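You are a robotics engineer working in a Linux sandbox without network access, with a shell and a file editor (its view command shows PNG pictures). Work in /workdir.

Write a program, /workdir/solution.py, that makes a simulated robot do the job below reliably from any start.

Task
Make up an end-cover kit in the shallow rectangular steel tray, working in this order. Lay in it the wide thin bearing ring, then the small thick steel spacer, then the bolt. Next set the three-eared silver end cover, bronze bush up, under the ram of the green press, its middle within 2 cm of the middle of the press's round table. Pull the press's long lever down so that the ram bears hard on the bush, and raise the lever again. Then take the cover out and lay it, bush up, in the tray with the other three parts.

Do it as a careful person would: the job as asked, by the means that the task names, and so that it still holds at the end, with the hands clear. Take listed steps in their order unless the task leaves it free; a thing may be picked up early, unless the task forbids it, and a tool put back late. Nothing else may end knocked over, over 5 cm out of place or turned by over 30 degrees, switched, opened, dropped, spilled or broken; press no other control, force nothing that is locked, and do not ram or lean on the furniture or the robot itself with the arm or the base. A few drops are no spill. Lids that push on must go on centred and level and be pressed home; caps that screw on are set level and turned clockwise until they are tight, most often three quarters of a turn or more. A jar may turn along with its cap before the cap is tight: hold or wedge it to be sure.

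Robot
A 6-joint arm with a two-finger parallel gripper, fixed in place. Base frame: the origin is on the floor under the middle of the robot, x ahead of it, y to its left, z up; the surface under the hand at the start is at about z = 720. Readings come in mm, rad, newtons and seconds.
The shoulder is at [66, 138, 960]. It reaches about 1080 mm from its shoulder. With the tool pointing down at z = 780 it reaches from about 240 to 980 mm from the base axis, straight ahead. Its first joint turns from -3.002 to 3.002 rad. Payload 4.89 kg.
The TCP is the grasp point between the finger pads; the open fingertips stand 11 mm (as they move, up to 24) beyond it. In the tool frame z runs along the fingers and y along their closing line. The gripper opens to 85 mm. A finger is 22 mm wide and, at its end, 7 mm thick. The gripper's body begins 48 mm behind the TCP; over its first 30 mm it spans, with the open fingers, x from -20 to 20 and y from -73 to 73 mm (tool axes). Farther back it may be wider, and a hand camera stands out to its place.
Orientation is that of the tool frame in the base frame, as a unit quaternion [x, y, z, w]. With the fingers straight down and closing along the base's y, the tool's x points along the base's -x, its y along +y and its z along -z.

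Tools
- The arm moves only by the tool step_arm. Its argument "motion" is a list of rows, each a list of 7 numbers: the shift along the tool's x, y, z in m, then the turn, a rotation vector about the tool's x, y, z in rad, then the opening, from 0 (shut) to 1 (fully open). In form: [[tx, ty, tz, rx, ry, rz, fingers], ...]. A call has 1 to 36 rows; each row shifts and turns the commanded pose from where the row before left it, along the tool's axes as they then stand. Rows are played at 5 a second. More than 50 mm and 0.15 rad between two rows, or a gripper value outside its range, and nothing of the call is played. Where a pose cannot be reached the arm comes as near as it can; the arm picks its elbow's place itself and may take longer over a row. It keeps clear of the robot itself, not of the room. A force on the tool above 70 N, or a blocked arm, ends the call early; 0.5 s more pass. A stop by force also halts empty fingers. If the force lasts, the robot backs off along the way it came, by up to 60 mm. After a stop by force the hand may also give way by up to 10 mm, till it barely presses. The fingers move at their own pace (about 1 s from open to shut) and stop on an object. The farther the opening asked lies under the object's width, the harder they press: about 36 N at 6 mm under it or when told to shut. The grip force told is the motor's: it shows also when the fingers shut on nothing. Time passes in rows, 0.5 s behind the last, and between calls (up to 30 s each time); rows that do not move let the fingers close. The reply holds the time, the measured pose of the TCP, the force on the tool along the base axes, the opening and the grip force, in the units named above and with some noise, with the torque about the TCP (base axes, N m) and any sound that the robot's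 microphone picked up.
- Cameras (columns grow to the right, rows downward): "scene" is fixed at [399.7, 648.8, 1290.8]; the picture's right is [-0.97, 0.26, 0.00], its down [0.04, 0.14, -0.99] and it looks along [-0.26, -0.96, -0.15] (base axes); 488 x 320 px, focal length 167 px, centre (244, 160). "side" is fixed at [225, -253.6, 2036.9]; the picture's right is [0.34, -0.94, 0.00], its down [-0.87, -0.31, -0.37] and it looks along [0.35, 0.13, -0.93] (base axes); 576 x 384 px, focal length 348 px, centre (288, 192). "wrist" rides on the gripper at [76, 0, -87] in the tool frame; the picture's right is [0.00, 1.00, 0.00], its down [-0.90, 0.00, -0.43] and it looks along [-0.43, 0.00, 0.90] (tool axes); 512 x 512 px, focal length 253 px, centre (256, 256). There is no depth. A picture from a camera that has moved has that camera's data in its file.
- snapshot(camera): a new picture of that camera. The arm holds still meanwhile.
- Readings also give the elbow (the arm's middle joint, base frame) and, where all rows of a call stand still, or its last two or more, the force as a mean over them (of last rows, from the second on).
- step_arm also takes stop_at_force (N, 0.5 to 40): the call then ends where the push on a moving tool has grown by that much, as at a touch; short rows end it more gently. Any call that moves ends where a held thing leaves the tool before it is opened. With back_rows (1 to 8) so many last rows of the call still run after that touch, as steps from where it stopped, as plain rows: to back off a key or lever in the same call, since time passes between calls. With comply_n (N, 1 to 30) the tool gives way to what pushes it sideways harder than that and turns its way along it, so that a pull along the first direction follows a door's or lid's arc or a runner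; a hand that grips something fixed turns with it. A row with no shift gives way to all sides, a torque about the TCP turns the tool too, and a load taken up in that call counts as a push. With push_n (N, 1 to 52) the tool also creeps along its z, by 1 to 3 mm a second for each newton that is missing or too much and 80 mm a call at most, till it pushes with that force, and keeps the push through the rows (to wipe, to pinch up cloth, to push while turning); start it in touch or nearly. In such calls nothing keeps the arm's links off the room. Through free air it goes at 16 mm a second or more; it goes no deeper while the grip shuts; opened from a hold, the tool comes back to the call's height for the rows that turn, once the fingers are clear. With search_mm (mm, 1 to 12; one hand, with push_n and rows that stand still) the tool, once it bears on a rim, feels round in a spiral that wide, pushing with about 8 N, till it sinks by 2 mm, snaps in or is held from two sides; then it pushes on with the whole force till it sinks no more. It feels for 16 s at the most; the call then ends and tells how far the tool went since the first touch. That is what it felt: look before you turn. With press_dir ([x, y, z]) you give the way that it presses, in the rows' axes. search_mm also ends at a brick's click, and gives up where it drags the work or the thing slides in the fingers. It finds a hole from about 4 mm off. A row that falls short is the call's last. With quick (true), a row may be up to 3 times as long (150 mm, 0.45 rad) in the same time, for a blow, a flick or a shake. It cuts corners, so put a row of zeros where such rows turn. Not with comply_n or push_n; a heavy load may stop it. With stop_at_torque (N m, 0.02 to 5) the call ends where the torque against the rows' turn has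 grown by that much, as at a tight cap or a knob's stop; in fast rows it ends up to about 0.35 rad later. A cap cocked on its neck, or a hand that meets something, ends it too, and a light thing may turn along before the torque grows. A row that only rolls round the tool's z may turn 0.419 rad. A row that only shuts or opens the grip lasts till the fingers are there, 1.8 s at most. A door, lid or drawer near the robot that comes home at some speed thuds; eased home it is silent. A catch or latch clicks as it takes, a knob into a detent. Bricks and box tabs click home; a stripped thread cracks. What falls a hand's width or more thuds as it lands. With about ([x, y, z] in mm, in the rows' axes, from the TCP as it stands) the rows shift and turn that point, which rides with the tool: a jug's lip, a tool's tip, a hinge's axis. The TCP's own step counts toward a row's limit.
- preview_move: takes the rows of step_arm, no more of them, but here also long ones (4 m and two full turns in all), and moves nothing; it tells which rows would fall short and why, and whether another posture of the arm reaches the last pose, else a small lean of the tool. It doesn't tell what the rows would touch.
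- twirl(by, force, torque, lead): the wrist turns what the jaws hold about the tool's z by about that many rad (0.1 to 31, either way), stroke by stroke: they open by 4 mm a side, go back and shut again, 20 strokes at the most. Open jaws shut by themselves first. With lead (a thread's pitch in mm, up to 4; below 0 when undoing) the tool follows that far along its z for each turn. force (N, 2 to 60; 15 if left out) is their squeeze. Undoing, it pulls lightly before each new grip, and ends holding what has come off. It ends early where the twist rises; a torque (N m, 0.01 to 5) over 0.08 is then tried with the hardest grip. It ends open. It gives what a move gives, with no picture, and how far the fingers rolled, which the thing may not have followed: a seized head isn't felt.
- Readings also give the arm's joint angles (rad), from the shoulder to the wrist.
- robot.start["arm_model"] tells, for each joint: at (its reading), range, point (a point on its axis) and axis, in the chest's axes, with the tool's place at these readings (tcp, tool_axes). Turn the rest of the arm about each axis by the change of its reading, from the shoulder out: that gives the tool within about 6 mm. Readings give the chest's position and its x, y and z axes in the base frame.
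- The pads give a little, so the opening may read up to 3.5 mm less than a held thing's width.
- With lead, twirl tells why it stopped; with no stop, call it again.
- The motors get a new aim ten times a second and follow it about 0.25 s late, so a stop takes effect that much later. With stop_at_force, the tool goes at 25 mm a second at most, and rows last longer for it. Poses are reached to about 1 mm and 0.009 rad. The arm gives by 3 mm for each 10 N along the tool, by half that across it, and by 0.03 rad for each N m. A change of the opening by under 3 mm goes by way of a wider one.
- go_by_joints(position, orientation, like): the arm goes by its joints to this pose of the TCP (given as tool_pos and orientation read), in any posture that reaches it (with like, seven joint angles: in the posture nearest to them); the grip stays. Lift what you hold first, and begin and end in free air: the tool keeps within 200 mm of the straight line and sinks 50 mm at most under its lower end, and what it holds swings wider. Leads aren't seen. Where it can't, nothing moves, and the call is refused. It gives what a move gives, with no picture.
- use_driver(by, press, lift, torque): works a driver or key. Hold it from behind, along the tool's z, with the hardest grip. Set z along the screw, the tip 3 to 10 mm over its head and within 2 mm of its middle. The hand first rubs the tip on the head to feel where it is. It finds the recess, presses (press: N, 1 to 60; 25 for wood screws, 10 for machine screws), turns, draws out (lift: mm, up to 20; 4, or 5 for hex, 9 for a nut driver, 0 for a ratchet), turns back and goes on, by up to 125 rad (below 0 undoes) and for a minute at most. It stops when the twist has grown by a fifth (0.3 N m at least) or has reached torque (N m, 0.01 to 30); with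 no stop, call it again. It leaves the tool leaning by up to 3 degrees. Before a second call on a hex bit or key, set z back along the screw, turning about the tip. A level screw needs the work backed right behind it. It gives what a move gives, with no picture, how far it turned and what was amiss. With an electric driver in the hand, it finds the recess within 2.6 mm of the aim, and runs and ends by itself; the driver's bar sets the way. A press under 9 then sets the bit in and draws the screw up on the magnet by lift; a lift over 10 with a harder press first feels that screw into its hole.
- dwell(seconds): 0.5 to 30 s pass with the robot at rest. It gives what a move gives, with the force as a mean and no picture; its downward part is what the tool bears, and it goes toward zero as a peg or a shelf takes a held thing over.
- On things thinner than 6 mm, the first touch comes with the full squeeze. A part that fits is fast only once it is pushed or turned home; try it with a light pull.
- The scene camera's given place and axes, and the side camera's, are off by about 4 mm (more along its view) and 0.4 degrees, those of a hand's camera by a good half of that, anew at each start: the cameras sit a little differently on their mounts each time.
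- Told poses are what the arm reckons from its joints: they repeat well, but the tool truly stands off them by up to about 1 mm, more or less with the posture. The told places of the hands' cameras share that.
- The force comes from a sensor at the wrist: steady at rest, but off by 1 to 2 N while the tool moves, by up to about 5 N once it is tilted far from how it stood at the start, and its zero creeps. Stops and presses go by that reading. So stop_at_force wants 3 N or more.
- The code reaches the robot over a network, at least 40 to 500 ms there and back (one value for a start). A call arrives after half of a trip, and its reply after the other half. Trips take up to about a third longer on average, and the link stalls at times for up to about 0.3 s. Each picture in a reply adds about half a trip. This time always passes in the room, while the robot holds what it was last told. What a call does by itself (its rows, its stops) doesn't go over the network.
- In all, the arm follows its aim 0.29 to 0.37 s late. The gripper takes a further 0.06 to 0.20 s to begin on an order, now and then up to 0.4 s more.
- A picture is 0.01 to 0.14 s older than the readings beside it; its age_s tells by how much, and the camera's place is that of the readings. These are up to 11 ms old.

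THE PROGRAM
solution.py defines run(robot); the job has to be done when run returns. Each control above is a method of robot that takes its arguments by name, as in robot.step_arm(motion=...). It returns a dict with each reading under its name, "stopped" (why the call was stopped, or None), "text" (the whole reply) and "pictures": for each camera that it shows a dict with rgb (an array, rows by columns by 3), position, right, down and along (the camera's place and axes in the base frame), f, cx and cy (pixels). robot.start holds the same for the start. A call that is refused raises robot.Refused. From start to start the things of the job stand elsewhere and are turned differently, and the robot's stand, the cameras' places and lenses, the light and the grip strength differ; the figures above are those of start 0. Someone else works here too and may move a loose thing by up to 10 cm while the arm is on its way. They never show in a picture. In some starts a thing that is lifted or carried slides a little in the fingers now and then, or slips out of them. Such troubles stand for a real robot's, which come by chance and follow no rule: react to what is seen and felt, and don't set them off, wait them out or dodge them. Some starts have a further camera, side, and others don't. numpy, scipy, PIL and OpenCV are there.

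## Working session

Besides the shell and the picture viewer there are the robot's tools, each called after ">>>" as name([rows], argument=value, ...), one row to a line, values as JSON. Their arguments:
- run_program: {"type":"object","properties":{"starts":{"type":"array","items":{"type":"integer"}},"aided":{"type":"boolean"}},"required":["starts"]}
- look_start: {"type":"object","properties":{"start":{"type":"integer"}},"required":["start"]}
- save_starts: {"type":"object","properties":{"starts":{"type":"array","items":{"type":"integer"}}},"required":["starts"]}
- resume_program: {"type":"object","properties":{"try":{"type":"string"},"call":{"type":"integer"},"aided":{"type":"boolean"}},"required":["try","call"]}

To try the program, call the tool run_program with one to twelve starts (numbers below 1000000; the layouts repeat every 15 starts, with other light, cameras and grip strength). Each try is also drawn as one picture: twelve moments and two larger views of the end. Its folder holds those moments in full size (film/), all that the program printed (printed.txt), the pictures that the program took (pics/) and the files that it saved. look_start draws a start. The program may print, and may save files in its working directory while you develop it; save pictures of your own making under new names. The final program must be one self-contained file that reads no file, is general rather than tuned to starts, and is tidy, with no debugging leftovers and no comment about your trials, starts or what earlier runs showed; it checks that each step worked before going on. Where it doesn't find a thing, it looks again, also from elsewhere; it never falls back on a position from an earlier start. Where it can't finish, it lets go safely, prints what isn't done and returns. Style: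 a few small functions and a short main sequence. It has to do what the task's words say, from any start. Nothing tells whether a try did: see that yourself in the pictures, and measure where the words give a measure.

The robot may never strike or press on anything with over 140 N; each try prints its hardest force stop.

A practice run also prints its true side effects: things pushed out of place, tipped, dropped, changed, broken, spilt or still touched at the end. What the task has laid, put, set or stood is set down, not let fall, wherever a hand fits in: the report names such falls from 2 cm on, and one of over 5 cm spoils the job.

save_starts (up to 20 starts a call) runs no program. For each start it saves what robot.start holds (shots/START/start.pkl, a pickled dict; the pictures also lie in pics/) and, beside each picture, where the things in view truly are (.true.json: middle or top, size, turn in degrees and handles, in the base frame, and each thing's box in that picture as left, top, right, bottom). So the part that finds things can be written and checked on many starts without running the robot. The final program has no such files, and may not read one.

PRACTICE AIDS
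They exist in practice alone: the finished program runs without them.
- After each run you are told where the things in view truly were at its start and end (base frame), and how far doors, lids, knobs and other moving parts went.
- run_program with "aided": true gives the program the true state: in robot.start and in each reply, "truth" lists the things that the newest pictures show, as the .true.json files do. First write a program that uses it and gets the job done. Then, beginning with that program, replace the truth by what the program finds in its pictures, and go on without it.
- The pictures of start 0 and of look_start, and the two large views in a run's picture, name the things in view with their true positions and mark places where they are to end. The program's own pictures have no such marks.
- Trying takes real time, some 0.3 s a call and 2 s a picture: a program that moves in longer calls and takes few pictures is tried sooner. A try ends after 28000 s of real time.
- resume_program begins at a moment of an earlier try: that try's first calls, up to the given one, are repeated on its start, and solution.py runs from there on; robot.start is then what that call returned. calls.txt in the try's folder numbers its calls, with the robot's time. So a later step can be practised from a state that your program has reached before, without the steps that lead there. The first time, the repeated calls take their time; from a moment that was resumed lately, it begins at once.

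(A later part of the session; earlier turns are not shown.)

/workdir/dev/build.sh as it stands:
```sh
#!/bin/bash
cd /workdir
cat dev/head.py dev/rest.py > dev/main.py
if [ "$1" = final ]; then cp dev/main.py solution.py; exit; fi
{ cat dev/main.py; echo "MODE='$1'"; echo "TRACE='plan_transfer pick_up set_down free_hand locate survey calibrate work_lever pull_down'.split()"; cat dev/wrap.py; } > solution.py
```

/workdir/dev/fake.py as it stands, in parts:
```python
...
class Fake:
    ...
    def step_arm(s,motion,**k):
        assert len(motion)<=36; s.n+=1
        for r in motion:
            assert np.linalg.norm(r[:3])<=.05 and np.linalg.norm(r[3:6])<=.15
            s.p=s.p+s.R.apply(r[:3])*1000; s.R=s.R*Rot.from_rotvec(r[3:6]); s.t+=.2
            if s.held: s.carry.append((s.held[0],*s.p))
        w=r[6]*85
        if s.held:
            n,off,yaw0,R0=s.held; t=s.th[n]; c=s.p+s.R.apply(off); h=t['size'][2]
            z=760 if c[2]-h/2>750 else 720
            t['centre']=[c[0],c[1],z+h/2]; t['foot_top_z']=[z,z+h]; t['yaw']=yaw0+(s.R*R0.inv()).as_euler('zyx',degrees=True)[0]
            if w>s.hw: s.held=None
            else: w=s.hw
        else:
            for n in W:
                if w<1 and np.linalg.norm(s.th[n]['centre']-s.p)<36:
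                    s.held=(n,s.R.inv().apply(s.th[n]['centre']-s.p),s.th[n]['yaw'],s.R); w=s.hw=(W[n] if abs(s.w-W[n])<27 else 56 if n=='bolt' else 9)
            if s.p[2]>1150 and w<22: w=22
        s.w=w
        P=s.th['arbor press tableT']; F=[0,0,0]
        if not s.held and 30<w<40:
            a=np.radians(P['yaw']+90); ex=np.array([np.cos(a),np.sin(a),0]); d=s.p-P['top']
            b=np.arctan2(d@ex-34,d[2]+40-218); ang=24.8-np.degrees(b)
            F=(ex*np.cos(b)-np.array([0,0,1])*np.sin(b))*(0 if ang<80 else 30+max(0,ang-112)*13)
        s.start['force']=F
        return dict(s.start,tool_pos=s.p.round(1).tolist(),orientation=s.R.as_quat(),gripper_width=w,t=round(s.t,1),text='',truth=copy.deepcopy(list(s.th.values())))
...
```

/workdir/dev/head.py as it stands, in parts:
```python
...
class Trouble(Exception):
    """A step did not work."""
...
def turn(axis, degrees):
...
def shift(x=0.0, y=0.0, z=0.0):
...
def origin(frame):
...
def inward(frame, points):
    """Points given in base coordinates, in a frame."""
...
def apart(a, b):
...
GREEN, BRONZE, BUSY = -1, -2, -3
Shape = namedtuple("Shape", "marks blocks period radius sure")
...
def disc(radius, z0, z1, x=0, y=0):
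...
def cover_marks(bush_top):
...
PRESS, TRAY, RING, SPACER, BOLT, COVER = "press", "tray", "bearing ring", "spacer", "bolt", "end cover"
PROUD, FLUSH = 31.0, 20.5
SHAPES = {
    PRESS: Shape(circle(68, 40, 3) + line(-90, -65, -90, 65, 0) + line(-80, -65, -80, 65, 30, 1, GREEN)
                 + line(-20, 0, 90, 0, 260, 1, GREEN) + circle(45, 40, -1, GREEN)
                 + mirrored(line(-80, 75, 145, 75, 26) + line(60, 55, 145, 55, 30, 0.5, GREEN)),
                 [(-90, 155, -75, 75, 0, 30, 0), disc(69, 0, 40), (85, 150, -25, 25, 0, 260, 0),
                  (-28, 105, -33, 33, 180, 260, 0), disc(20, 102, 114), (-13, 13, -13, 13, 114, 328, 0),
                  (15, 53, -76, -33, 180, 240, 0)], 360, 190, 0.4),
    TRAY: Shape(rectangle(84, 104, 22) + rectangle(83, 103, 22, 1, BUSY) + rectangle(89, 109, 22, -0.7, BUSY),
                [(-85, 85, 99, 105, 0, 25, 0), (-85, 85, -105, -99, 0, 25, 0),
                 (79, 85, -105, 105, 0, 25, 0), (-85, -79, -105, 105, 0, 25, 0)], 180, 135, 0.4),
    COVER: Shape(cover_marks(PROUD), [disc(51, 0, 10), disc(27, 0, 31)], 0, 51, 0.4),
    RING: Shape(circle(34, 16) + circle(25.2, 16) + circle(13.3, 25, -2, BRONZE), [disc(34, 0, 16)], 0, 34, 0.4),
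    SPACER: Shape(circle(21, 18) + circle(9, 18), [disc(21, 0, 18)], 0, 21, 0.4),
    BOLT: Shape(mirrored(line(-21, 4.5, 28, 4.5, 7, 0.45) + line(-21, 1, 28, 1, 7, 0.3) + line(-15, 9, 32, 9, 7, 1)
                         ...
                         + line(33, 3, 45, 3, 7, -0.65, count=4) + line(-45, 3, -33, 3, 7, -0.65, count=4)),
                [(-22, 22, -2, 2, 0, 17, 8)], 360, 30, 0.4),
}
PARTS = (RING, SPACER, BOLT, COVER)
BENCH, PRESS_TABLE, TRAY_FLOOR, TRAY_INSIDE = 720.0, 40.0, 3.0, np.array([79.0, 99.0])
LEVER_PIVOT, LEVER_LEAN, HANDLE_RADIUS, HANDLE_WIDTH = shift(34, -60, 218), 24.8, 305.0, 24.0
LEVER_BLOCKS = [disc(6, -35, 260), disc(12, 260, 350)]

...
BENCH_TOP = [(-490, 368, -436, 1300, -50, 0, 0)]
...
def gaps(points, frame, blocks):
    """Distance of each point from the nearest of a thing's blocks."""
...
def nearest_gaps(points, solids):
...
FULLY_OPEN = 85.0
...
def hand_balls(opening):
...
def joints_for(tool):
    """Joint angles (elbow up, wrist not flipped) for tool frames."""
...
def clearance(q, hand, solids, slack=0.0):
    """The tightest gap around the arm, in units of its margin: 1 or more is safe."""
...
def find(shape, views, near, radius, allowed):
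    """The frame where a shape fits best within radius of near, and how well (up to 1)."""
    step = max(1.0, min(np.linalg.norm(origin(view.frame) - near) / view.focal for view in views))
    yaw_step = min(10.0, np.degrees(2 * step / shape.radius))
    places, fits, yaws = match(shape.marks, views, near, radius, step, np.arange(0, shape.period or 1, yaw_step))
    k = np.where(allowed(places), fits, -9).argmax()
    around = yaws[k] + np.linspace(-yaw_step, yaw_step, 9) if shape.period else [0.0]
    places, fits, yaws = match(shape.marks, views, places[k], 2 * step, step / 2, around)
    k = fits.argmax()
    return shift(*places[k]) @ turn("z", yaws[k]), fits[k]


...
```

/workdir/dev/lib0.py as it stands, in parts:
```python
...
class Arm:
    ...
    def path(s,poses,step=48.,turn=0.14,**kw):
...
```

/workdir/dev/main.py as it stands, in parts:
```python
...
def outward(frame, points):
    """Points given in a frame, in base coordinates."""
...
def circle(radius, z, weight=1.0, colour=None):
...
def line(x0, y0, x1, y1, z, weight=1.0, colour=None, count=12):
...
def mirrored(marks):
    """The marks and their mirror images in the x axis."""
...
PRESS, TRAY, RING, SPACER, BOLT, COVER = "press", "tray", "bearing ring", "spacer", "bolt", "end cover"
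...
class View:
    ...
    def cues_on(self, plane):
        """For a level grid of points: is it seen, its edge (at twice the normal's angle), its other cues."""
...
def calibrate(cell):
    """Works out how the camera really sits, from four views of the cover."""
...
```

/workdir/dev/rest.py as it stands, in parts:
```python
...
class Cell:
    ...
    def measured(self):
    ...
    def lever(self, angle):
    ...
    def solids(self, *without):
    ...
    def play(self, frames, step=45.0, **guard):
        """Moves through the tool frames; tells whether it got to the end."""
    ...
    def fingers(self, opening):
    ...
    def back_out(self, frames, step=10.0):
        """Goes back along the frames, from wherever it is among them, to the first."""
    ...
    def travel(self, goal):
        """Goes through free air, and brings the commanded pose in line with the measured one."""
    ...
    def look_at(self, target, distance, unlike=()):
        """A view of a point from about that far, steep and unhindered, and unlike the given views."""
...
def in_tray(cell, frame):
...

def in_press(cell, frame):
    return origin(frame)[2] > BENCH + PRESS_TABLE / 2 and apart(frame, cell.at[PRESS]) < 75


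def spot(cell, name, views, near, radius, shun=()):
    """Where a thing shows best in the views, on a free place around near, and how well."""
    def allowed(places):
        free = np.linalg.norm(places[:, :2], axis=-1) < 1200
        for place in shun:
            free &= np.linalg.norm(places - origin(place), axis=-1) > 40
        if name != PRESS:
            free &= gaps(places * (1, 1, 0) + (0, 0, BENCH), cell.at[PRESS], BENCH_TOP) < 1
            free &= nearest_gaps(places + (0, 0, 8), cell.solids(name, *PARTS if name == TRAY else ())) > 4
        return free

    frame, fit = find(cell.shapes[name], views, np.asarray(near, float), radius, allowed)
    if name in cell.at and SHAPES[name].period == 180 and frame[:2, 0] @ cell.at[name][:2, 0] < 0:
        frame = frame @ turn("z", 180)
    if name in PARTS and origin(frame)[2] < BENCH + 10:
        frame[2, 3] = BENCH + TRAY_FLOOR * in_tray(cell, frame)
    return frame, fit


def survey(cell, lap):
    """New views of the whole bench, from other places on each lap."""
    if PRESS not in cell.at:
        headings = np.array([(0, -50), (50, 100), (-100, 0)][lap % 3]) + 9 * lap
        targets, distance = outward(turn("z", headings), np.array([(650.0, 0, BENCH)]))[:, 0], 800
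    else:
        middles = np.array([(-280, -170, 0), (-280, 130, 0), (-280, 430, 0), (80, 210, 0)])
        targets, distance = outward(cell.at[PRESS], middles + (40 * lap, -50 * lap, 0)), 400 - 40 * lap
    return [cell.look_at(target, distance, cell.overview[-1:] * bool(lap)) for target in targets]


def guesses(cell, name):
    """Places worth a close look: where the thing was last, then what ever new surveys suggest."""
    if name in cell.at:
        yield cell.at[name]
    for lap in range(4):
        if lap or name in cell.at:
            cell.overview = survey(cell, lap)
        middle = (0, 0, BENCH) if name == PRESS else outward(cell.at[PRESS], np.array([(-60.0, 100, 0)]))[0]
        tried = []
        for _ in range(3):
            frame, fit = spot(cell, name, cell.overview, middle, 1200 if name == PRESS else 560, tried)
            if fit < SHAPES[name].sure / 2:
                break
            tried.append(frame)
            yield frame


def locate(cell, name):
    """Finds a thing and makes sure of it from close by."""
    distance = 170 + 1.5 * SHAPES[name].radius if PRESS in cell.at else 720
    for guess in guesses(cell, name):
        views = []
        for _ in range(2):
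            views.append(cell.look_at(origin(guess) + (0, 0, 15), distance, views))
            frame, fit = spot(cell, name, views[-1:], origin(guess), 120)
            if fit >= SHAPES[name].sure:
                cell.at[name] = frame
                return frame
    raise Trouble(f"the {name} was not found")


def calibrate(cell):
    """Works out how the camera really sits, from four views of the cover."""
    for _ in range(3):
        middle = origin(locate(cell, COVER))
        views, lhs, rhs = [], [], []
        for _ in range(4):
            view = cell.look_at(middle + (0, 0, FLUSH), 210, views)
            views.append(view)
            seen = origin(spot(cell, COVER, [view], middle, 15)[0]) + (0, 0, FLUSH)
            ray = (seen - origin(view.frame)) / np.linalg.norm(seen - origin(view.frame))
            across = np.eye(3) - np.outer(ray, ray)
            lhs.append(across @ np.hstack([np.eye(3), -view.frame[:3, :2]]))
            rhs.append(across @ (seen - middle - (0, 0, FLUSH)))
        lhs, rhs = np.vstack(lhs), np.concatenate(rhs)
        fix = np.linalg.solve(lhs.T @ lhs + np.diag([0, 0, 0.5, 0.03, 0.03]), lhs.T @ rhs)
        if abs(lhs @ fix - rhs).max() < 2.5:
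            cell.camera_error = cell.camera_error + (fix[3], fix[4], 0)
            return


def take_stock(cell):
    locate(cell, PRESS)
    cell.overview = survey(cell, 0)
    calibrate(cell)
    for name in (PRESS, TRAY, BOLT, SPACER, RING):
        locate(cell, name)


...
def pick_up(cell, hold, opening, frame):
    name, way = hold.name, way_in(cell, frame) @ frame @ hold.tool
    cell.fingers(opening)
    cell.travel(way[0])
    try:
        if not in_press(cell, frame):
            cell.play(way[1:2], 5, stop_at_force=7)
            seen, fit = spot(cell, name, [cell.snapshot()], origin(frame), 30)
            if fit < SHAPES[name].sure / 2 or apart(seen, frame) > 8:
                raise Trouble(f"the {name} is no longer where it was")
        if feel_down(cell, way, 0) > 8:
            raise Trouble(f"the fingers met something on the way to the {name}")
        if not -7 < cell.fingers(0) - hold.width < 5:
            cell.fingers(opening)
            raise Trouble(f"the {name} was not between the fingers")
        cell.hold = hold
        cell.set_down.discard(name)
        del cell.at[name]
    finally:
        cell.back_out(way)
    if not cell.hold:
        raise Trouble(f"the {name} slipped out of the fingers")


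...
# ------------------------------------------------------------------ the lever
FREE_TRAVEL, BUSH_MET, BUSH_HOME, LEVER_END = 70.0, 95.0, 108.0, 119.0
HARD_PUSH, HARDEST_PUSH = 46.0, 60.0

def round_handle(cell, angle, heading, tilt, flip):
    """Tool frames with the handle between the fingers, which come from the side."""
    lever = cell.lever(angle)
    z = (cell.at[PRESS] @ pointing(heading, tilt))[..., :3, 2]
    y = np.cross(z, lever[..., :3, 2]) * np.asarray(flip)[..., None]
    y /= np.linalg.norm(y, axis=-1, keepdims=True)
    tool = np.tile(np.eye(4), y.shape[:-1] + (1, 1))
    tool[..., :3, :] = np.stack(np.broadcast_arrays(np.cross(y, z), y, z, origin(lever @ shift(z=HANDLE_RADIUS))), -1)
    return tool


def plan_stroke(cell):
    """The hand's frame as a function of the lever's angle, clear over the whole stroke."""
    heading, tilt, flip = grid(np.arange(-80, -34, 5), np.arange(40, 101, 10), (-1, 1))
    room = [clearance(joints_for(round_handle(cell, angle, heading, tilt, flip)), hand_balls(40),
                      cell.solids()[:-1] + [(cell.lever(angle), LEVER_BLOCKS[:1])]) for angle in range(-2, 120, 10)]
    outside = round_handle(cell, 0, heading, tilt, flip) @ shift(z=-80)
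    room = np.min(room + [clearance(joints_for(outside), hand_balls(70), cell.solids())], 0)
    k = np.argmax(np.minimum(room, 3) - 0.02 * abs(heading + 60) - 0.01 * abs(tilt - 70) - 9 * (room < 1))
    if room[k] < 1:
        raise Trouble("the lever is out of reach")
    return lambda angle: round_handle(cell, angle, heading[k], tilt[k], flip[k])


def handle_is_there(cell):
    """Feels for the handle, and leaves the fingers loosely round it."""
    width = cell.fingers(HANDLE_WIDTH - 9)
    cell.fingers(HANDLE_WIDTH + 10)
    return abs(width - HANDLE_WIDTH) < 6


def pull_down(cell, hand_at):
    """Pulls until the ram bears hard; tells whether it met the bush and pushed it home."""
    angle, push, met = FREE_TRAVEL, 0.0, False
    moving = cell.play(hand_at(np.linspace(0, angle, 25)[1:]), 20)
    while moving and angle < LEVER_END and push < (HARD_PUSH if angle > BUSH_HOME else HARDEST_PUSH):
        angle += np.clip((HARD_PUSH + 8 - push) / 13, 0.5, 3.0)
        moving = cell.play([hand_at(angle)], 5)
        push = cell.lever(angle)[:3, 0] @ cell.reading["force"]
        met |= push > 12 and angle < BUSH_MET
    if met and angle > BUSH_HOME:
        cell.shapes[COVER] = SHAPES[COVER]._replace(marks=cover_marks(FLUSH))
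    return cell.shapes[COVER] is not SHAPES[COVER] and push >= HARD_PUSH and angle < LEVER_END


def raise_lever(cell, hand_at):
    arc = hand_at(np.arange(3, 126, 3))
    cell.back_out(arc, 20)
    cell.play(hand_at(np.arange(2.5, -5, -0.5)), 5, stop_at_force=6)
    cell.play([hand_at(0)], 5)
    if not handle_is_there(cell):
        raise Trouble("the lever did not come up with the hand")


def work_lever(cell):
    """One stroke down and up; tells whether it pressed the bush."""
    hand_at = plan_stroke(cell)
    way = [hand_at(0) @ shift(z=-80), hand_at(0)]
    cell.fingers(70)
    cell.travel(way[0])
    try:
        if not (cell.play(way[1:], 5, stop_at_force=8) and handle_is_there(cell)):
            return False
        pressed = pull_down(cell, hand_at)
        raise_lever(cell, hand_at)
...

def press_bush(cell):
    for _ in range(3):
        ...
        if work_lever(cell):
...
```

View /workdir/dev/a.png

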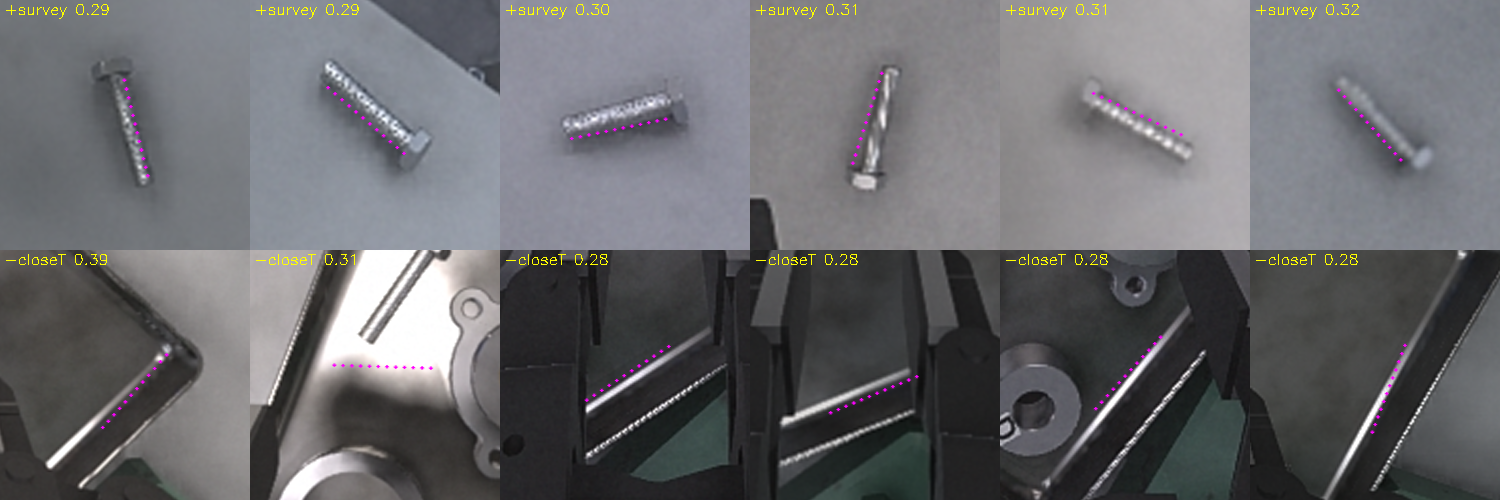

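```bash
cd /workdir; export OMP_NUM_THREADS=1 OPENBLAS_NUM_THREADS=1; python3 - <<'E'
import sys; sys.path.insert(0,'dev')
from show import *
S=[]
for d in sorted(glob.glob('runs/007_*')):
    r=Run(d); r.calibrate()
    for c in r.C:
        if c['name']==PRESS and kind(c)=='close' or kind(c)=='closeP': S.append((r.view(c['views'][0]),c['at'][PRESS] if c['name']!=PRESS else c['truth'],c['name']==PRESS))
        if c['name']==PRESS and kind(c)=='high': S.append((r.view(c['views'][0]),c['truth'],2))
def resp(marks,which):
    m=np.array(marks); out=[]
    for v,T,k in S:
        if k not in which: continue
        P=m[:,None,None,:3]+np.array([[(0,0,0),(0,.5,0)],[(.5,0,0),(.5,.5,0)]])
        val=[]
        for p,cue in zip(P,m[:,3]):
            cu=v.cues_on(outward(T,p))[:,0,0]; val.append(cu[1]*np.cos(np.radians(2*cue))+cu[2]*np.sin(np.radians(2*cue)))
        out.append(np.mean(val))
    return np.mean(out)
def scan(label,f,rng,which=(1,)):
    v=[resp(f(x),which) for x in rng]; print(label,' '.join(f'{x}:{int(100*y)}' for x,y in zip(rng,v)))
scan('table r',lambda r:circle(r,40)[::2],range(64,73))
scan('table z',lambda z:circle(68,z)[::2],range(34,46,2))
for z in(0,26,30):
    scan(f'side z{z}',lambda y:mirrored(line(-75,y,140,y,z,count=6)),range(70,81))
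    scan(f'front z{z}',lambda x:line(x,-60,x,60,z,count=6),range(-92,-78,2))
scan('back z28',lambda x:mirrored(line(x,35,x,68,28,count=3)),range(142,160,2))
scan('head y',lambda y:mirrored(line(-15,y,95,y,260,count=5)),range(26,40,2),(1,2))
scan('handle y',lambda y:[(34+r*np.sin(np.radians(24.8)),y,218+r*np.cos(np.radians(24.8)),90,1) for r in(270,290,310,330)],range(-78,-40,3),(2,))
E
```

```text
table r 64:21 65:26 66:32 67:36 68:39 69:40 70:39 71:37 72:33
table z 34:36 36:37 38:39 40:39 42:36 44:30
side z0 70:31 71:33 72:34 73:33 74:30 75:26 76:23 77:21 78:20 79:22 80:23
front z0 -92:54 -90:71 -88:78 -86:68 -84:46 -82:23 -80:9
side z26 70:22 71:33 72:45 73:55 74:63 75:65 76:63 77:57 78:49 79:41 80:36
front z26 -92:42 -90:59 -88:58 -86:42 -84:21 -82:15 -80:14
side z30 70:27 71:33 72:41 73:49 74:57 75:62 76:62 77:57 78:49 79:40 80:31
front z30 -92:50 -90:48 -88:39 -86:30 -84:23 -82:15 -80:15
back z28 142:1 144:1 146:1 148:4 150:9 152:15 154:22 156:32 158:40
head y 26:17 28:25 30:25 32:32 34:39 36:30 38:19
handle y -78:5 -75:43 -72:18 -69:11 -66:11 -63:9 -60:9 -57:11 -54:6 -51:2 -48:54 -45:44 -42:0
```

```bash
cd /workdir; python3 - <<'E'
s=open('dev/head.py').read()
def between(a,b,new):
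    global s
    i=s.index(a); j=s.index(b,i)
    s=s[:i]+new+s[j:]
between("    PRESS: Shape(","                  (-28, 105",'''    PRESS: Shape(circle(69, 40, 3) + line(-88, -65, -88, 65, 0) + line(-89, -65, -89, 65, 26)
                 + line(-80, -65, -80, 65, 27, 1, GREEN) + line(-20, 0, 90, 0, 260, 1, GREEN) + circle(45, 40, -1, GREEN)
                 + mirrored(line(-80, 75, 150, 75, 27, 1.5) + line(-15, 34, 95, 34, 260, 0.3)
                            + line(60, 55, 145, 55, 27, 0.5, GREEN)),
                 [(-90, 162, -76, 76, 0, 30, 0), disc(69, 0, 40), (85, 150, -25, 25, 0, 260, 0),
''')
s=s.replace("360, 190, 0.4)","360, 190, 0.35)").replace("180, 135, 0.4)","180, 135, 0.42)").replace("0, 51, 0.4)","0, 51, 0.35)").replace("0, 34, 0.4)","0, 34, 0.37)").replace("0, 21, 0.4)","0, 21, 0.43)").replace("360, 30, 0.4)","360, 30, 0.33)")
s=s.replace("BENCH, PRESS_TABLE, TRAY_FLOOR, TRAY_INSIDE = 720.0, 40.0,","BENCH, PRESS_BASE, PRESS_TABLE, TRAY_FLOOR, TRAY_INSIDE = 720.0, 30.0, 40.0,")
s=s.replace("shift(34, -60, 218), 24.8, 305.0, 24.0","shift(34, -60, 218), 24.8, 305.0, 26.0").replace("disc(12, 260, 350)","disc(14, 260, 350)")
s=s.replace('''    k = np.where(allowed(places), fits, -9).argmax()
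''','''    fits[~allowed(places)] = -1
    k = fits.argmax()
    if fits[k] == -1:
        return shift(*near), -1
''')
open('dev/head.py','w').write(s)

s=open('dev/rest.py').read()
between("def spot(","def survey(",'''def spot(cell, name, views, near, radius, shun=()):
    """Where a thing shows best in the views, on a free place around near, and how well."""
    def allowed(places):
        free = np.linalg.norm(places[:, :2], axis=-1) < 1200
        for place in shun:
            free &= np.linalg.norm((places - origin(place))[:, :2], axis=-1) > 40
        if name != PRESS:
            free &= gaps(places, cell.at[PRESS], BENCH_TOP + SHAPES[PRESS].blocks[:2]) < 1
            free &= nearest_gaps(places + (0, 0, 8), cell.solids(name, *PARTS if name == TRAY else ())) > 4
        return free

    by_press = name in PARTS and apart(shift(*near), cell.at[PRESS]) < radius + 100
    frame, fit = max((find(cell.shapes[name], views, np.array([*near[:2], BENCH + level]), radius, allowed)
                      for level in (0, PRESS_BASE, PRESS_TABLE)[:3 if by_press else 1]), key=lambda found: found[1])
    if name in cell.at and SHAPES[name].period == 180 and frame[:2, 0] @ cell.at[name][:2, 0] < 0:
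        frame = frame @ turn("z", 180)
    return shift(z=TRAY_FLOOR * (name in PARTS and in_tray(cell, frame))) @ frame, fit


''')
between("def guesses(","def calibrate(",'''def guesses(cell, name):
    """Places worth a close look, with the fit to ask for there: where the thing was last, then what
    ever new surveys suggest."""
    if name in cell.at:
        yield cell.at[name], SHAPES[name].sure
    for lap in range(4):
        if lap or name in cell.at:
            cell.overview = survey(cell, lap)
        middle = (0, 0, BENCH) if name == PRESS else outward(cell.at[PRESS], np.array([(-60.0, 100, 0)]))[0]
        tried = []
        for _ in range(3):
            frame, fit = spot(cell, name, cell.overview, middle, 1200 if name == PRESS else 560, tried)
            if fit < SHAPES[name].sure / 2:
                break
            tried.append(frame)
            yield frame, SHAPES[name].sure * (1 - 0.07 * lap)


def locate(cell, name, looks=1):
    """Finds a thing, and makes sure of it in the middle of that many close views."""
    distance = 170 + 1.3 * SHAPES[name].radius if PRESS in cell.at else 720
    for guess, needed in guesses(cell, name):
        views = []
        while len(views) < looks + 2:
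            views.append(cell.look_at(origin(guess) + (0, 0, 15), distance, views))
            frame, fit = spot(cell, name, views[-looks:], origin(guess), 130)
            if fit >= needed and apart(frame, guess) < 30 and len(views) >= looks:
                cell.at[name] = frame
                return frame
            if fit >= 0.7 * needed:
                guess = frame
            elif len(views) > looks:
                break
    raise Trouble(f"the {name} was not found")


''')
s=s.replace('''    for name in (PRESS, TRAY, BOLT, SPACER, RING):
''','''    locate(cell, PRESS, looks=3)
    for name in (TRAY, BOLT, SPACER, RING):
''').replace("        locate(cell, PRESS)\n    raise","        locate(cell, PRESS, looks=3)\n    raise")
s=s.replace("if fit < SHAPES[name].sure / 2 or apart(seen, frame) > 8:","if fit < 0.6 * SHAPES[name].sure or apart(seen, frame) > 12:")
s=s.replace('''def in_press(cell, frame):
    return origin(frame)[2] > BENCH + PRESS_TABLE / 2 and apart(frame, cell.at[PRESS]) < 75''','''def in_press(cell, frame):
    return origin(frame)[2] > BENCH + PRESS_TABLE / 2 and apart(frame, cell.at[PRESS]) < 90''')
between("FREE_TRAVEL, BUSH_MET","def round_handle",'''FREE_TRAVEL, BUSH_MET, BUSH_HOME, LEVER_END = 68.0, 95.0, 105.0, 114.5  # angles of the lever
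HARD_PUSH, HARDEST_PUSH = 46.0, 60.0


''')
s=s.replace('''origin(lever @ shift(z=HANDLE_RADIUS))), -1)
    return tool''','''origin(lever @ shift(z=HANDLE_RADIUS))), -1)
    return tool @ shift(z=9)''')
between("    room = [clearance(joints_for(round_handle","    k = np.argmax",'''    hand = hand_balls(FULLY_OPEN)
    room = [clearance(joints_for(round_handle(cell, angle, heading, tilt, flip)), hand,
                      cell.solids()[:-1] + [(cell.lever(angle), LEVER_BLOCKS[:1])]) for angle in range(-10, 126, 9)]
    outside = round_handle(cell, 0, heading, tilt, flip) @ shift(z=-90)
    room = np.min(room + [clearance(joints_for(outside), hand, cell.solids())], 0)
''')
between("def handle_is_there","def press_bush",'''def handle_is_there(cell):
    width = cell.fingers(HANDLE_WIDTH - 10)
    cell.fingers(FULLY_OPEN)
    return abs(width - HANDLE_WIDTH) < 7


def lever_angle(cell):
    """The lever's angle while the upper finger bears on its handle."""
    x, _, z = inward(cell.lever(0), origin(cell.measured()))
    return np.degrees(np.arctan2(-x, z) - (cell.width - HANDLE_WIDTH) / 2 / HANDLE_RADIUS)


def pull_down(cell, hand_at):
    """Pulls until the ram bears hard; tells whether it met the bush and pushed it home. The fingers
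    stay against their open stop, where the handle cannot force them."""
    aim, angle, push, met = FREE_TRAVEL, 0.0, 0.0, False
    moving = cell.play(hand_at(np.linspace(0, aim, 25)[1:]), 20)
    while moving and angle < LEVER_END and aim < LEVER_END + 14 and push < (HARD_PUSH if angle > BUSH_HOME else HARDEST_PUSH):
        aim += np.clip((HARD_PUSH + 8 - push) / 13, 0.5, 3.0)
        moving = cell.play([hand_at(aim)], 5)
        angle, push = lever_angle(cell), cell.lever(aim)[:3, 0] @ cell.reading["force"]
        met |= push > 14 and angle < BUSH_MET
    if met and angle > BUSH_HOME:
        cell.shapes[COVER] = SHAPES[COVER]._replace(marks=cover_marks(FLUSH))
    return cell.shapes[COVER] is not SHAPES[COVER] and push >= HARD_PUSH and BUSH_HOME < angle < LEVER_END


def raise_lever(cell, hand_at):
    cell.back_out(hand_at(np.arange(-2, 131, 3)), 20)
    cell.play(hand_at(np.arange(-2.5, -10, -0.5)), 5, stop_at_force=6)
    cell.play([hand_at(0)], 10)
    if not handle_is_there(cell):
        raise Trouble("the lever did not come up with the hand")


def work_lever(cell):
    """One stroke down and up; tells whether it pressed the bush."""
    hand_at = plan_stroke(cell)
    cell.fingers(FULLY_OPEN)
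    cell.travel(hand_at(0) @ shift(z=-90))
    try:
        if not (cell.play([hand_at(0)], 5, stop_at_force=8) and handle_is_there(cell)):
            return False
        pressed = pull_down(cell, hand_at)
        raise_lever(cell, hand_at)
        return pressed
    finally:
        cell.play([cell.tool @ shift(z=-90)], 20)


''')
open('dev/rest.py','w').write(s)
s=open('dev/fake.py').read()
s=s.replace("if not s.held and 30<w<40:","if not s.held and w>80:").replace("ang=24.8-np.degrees(b)","ang=24.8-np.degrees(b)-5.5").replace("30+max(0,ang-112)*13","30+max(0,ang-108)*13").replace("            F=(ex","            if s.p[2]>900 and abs(np.hypot(d@ex-34,d[2]-178)-305)<12: F=(ex")
open('dev/fake.py','w').write(s)
s=open('dev/ev.py').read()
s=s.replace("{120:'close',","{120:'close',130:'close',")
open('dev/ev.py','w').write(s)
E
dev/build.sh truth; export OMP_NUM_THREADS=1 OPENBLAS_NUM_THREADS=1; (python3 dev/t2.py 0 1 2 3 4 5 6 7 > /tmp/a.txt 2>&1 &  python3 dev/t2.py 8 9 10 11 12 13 14 > /tmp/b.txt 2>&1; wait); cat /tmp/a.txt /tmp/b.txt | sed 's/.*zmax//' | tail -30 | tr '\n' ';'; echo; python3 dev/ev.py '007_*' PRESS TRAY COVER RING SPACER
```

```text
 [108, 85, 86, 91] The kit is made up. ; [80, 85, 113, 91] The kit is made up. ; [77, 85, 112, 93] The kit is made up. ; [81, 97, 85, 87] Stopped, as the lever is out of reach. Not done: press the cover's bush and raise the lever; lay the cover in the tray; see that the kit is complete. ; [77, 85, 85, 91] The kit is made up. ; [77, 83, 85, 91] The kit is made up. ; [80, 85, 91, 91] The kit is made up. ; [90, 110, 108, 101] The kit is made up. ; [77, 83, 86, 87] Stopped, as the lever is out of reach. Not done: press the cover's bush and raise the lever; lay the cover in the tray; see that the kit is complete. ; [81, 85,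 87, 90] The kit is made up. ; [110, 83, 87, 90] The kit is made up. ; [86, 85, 85, 128] The kit is made up. ; [77, 85, 85, 91] The kit is made up. ; [77, 85, 87, 90] The kit is made up. ; [77, 83, 85, 90] The kit is made up. ;
g ring close   n= 17 fit 0.52/0.72 other 0.22 err 0.7/1.1 yaw 0.0 t 0.3   
g ring closeT  n= 16 fit 0.44/0.61 other 0.21 err 1.0/2.1 yaw 0.0 t 0.2   
g ring near    n=  8 fit 0.33/0.62 other 0.00 err 0.9/4.5 yaw 0.0 t 0.0   
g ring survey  n=  8 fit 0.58/0.65 other 0.20 err 1.2/3.1 yaw 0.0 t 2.3   
 cover close   n= 22 fit 0.53/0.74 other 0.24 err 0.7/1.6 yaw 0.0 t 0.2   
 cover closeP  n= 17 fit 0.38/0.52 other 0.18 err 1.1/3.4 yaw 0.0 t 0.2   
 cover closeT  n=  8 fit 0.56/0.61 other 0.14 err 1.4/2.0 yaw 0.0 t 0.2   
 cover near    n= 13 fit 0.47/0.56 other 0.00 err 1.5/3.4 yaw 0.0 t 0.1   
 cover survey  n=  8 fit 0.50/0.61 other 0.27 err 1.5/2.4 yaw 0.0 t 3.0   
press  close   n=  9 fit 0.49/0.55 other 0.00 err 1.6/3.1 yaw 0.8 t 0.6   
press  high    n=  8 fit 0.44/0.52 other 0.00 err 2.7/4.4 yaw 0.9 t 0.4   
press  start   n=  8 fit 0.45/0.54 other 0.00 err 3.5/6.2 yaw 3.3 t 9.7   
spacer close   n= 16 fit 0.63/0.85 other 0.33 err 0.5/1.1 yaw 0.0 t 0.2   
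spacer closeT  n= 16 fit 0.51/0.63 other 0.28 err 1.0/1.9 yaw 0.0 t 0.2   
spacer near    n=  8 fit 0.58/0.65 other 0.00 err 1.2/3.2 yaw 0.0 t 0.1   
spacer survey  n=  8 fit 0.39/0.67 other 0.30 err 2.1/2.6 yaw 0.0 t 1.4   
tray   close   n=103 fit 0.56/0.69 other 0.00 err 1.1/3.8 yaw 1.2 t 0.5   
tray   survey  n=  8 fit 0.42/0.44 other 0.00 err 2.7/4.4 yaw 0.7 t 4.3   
```

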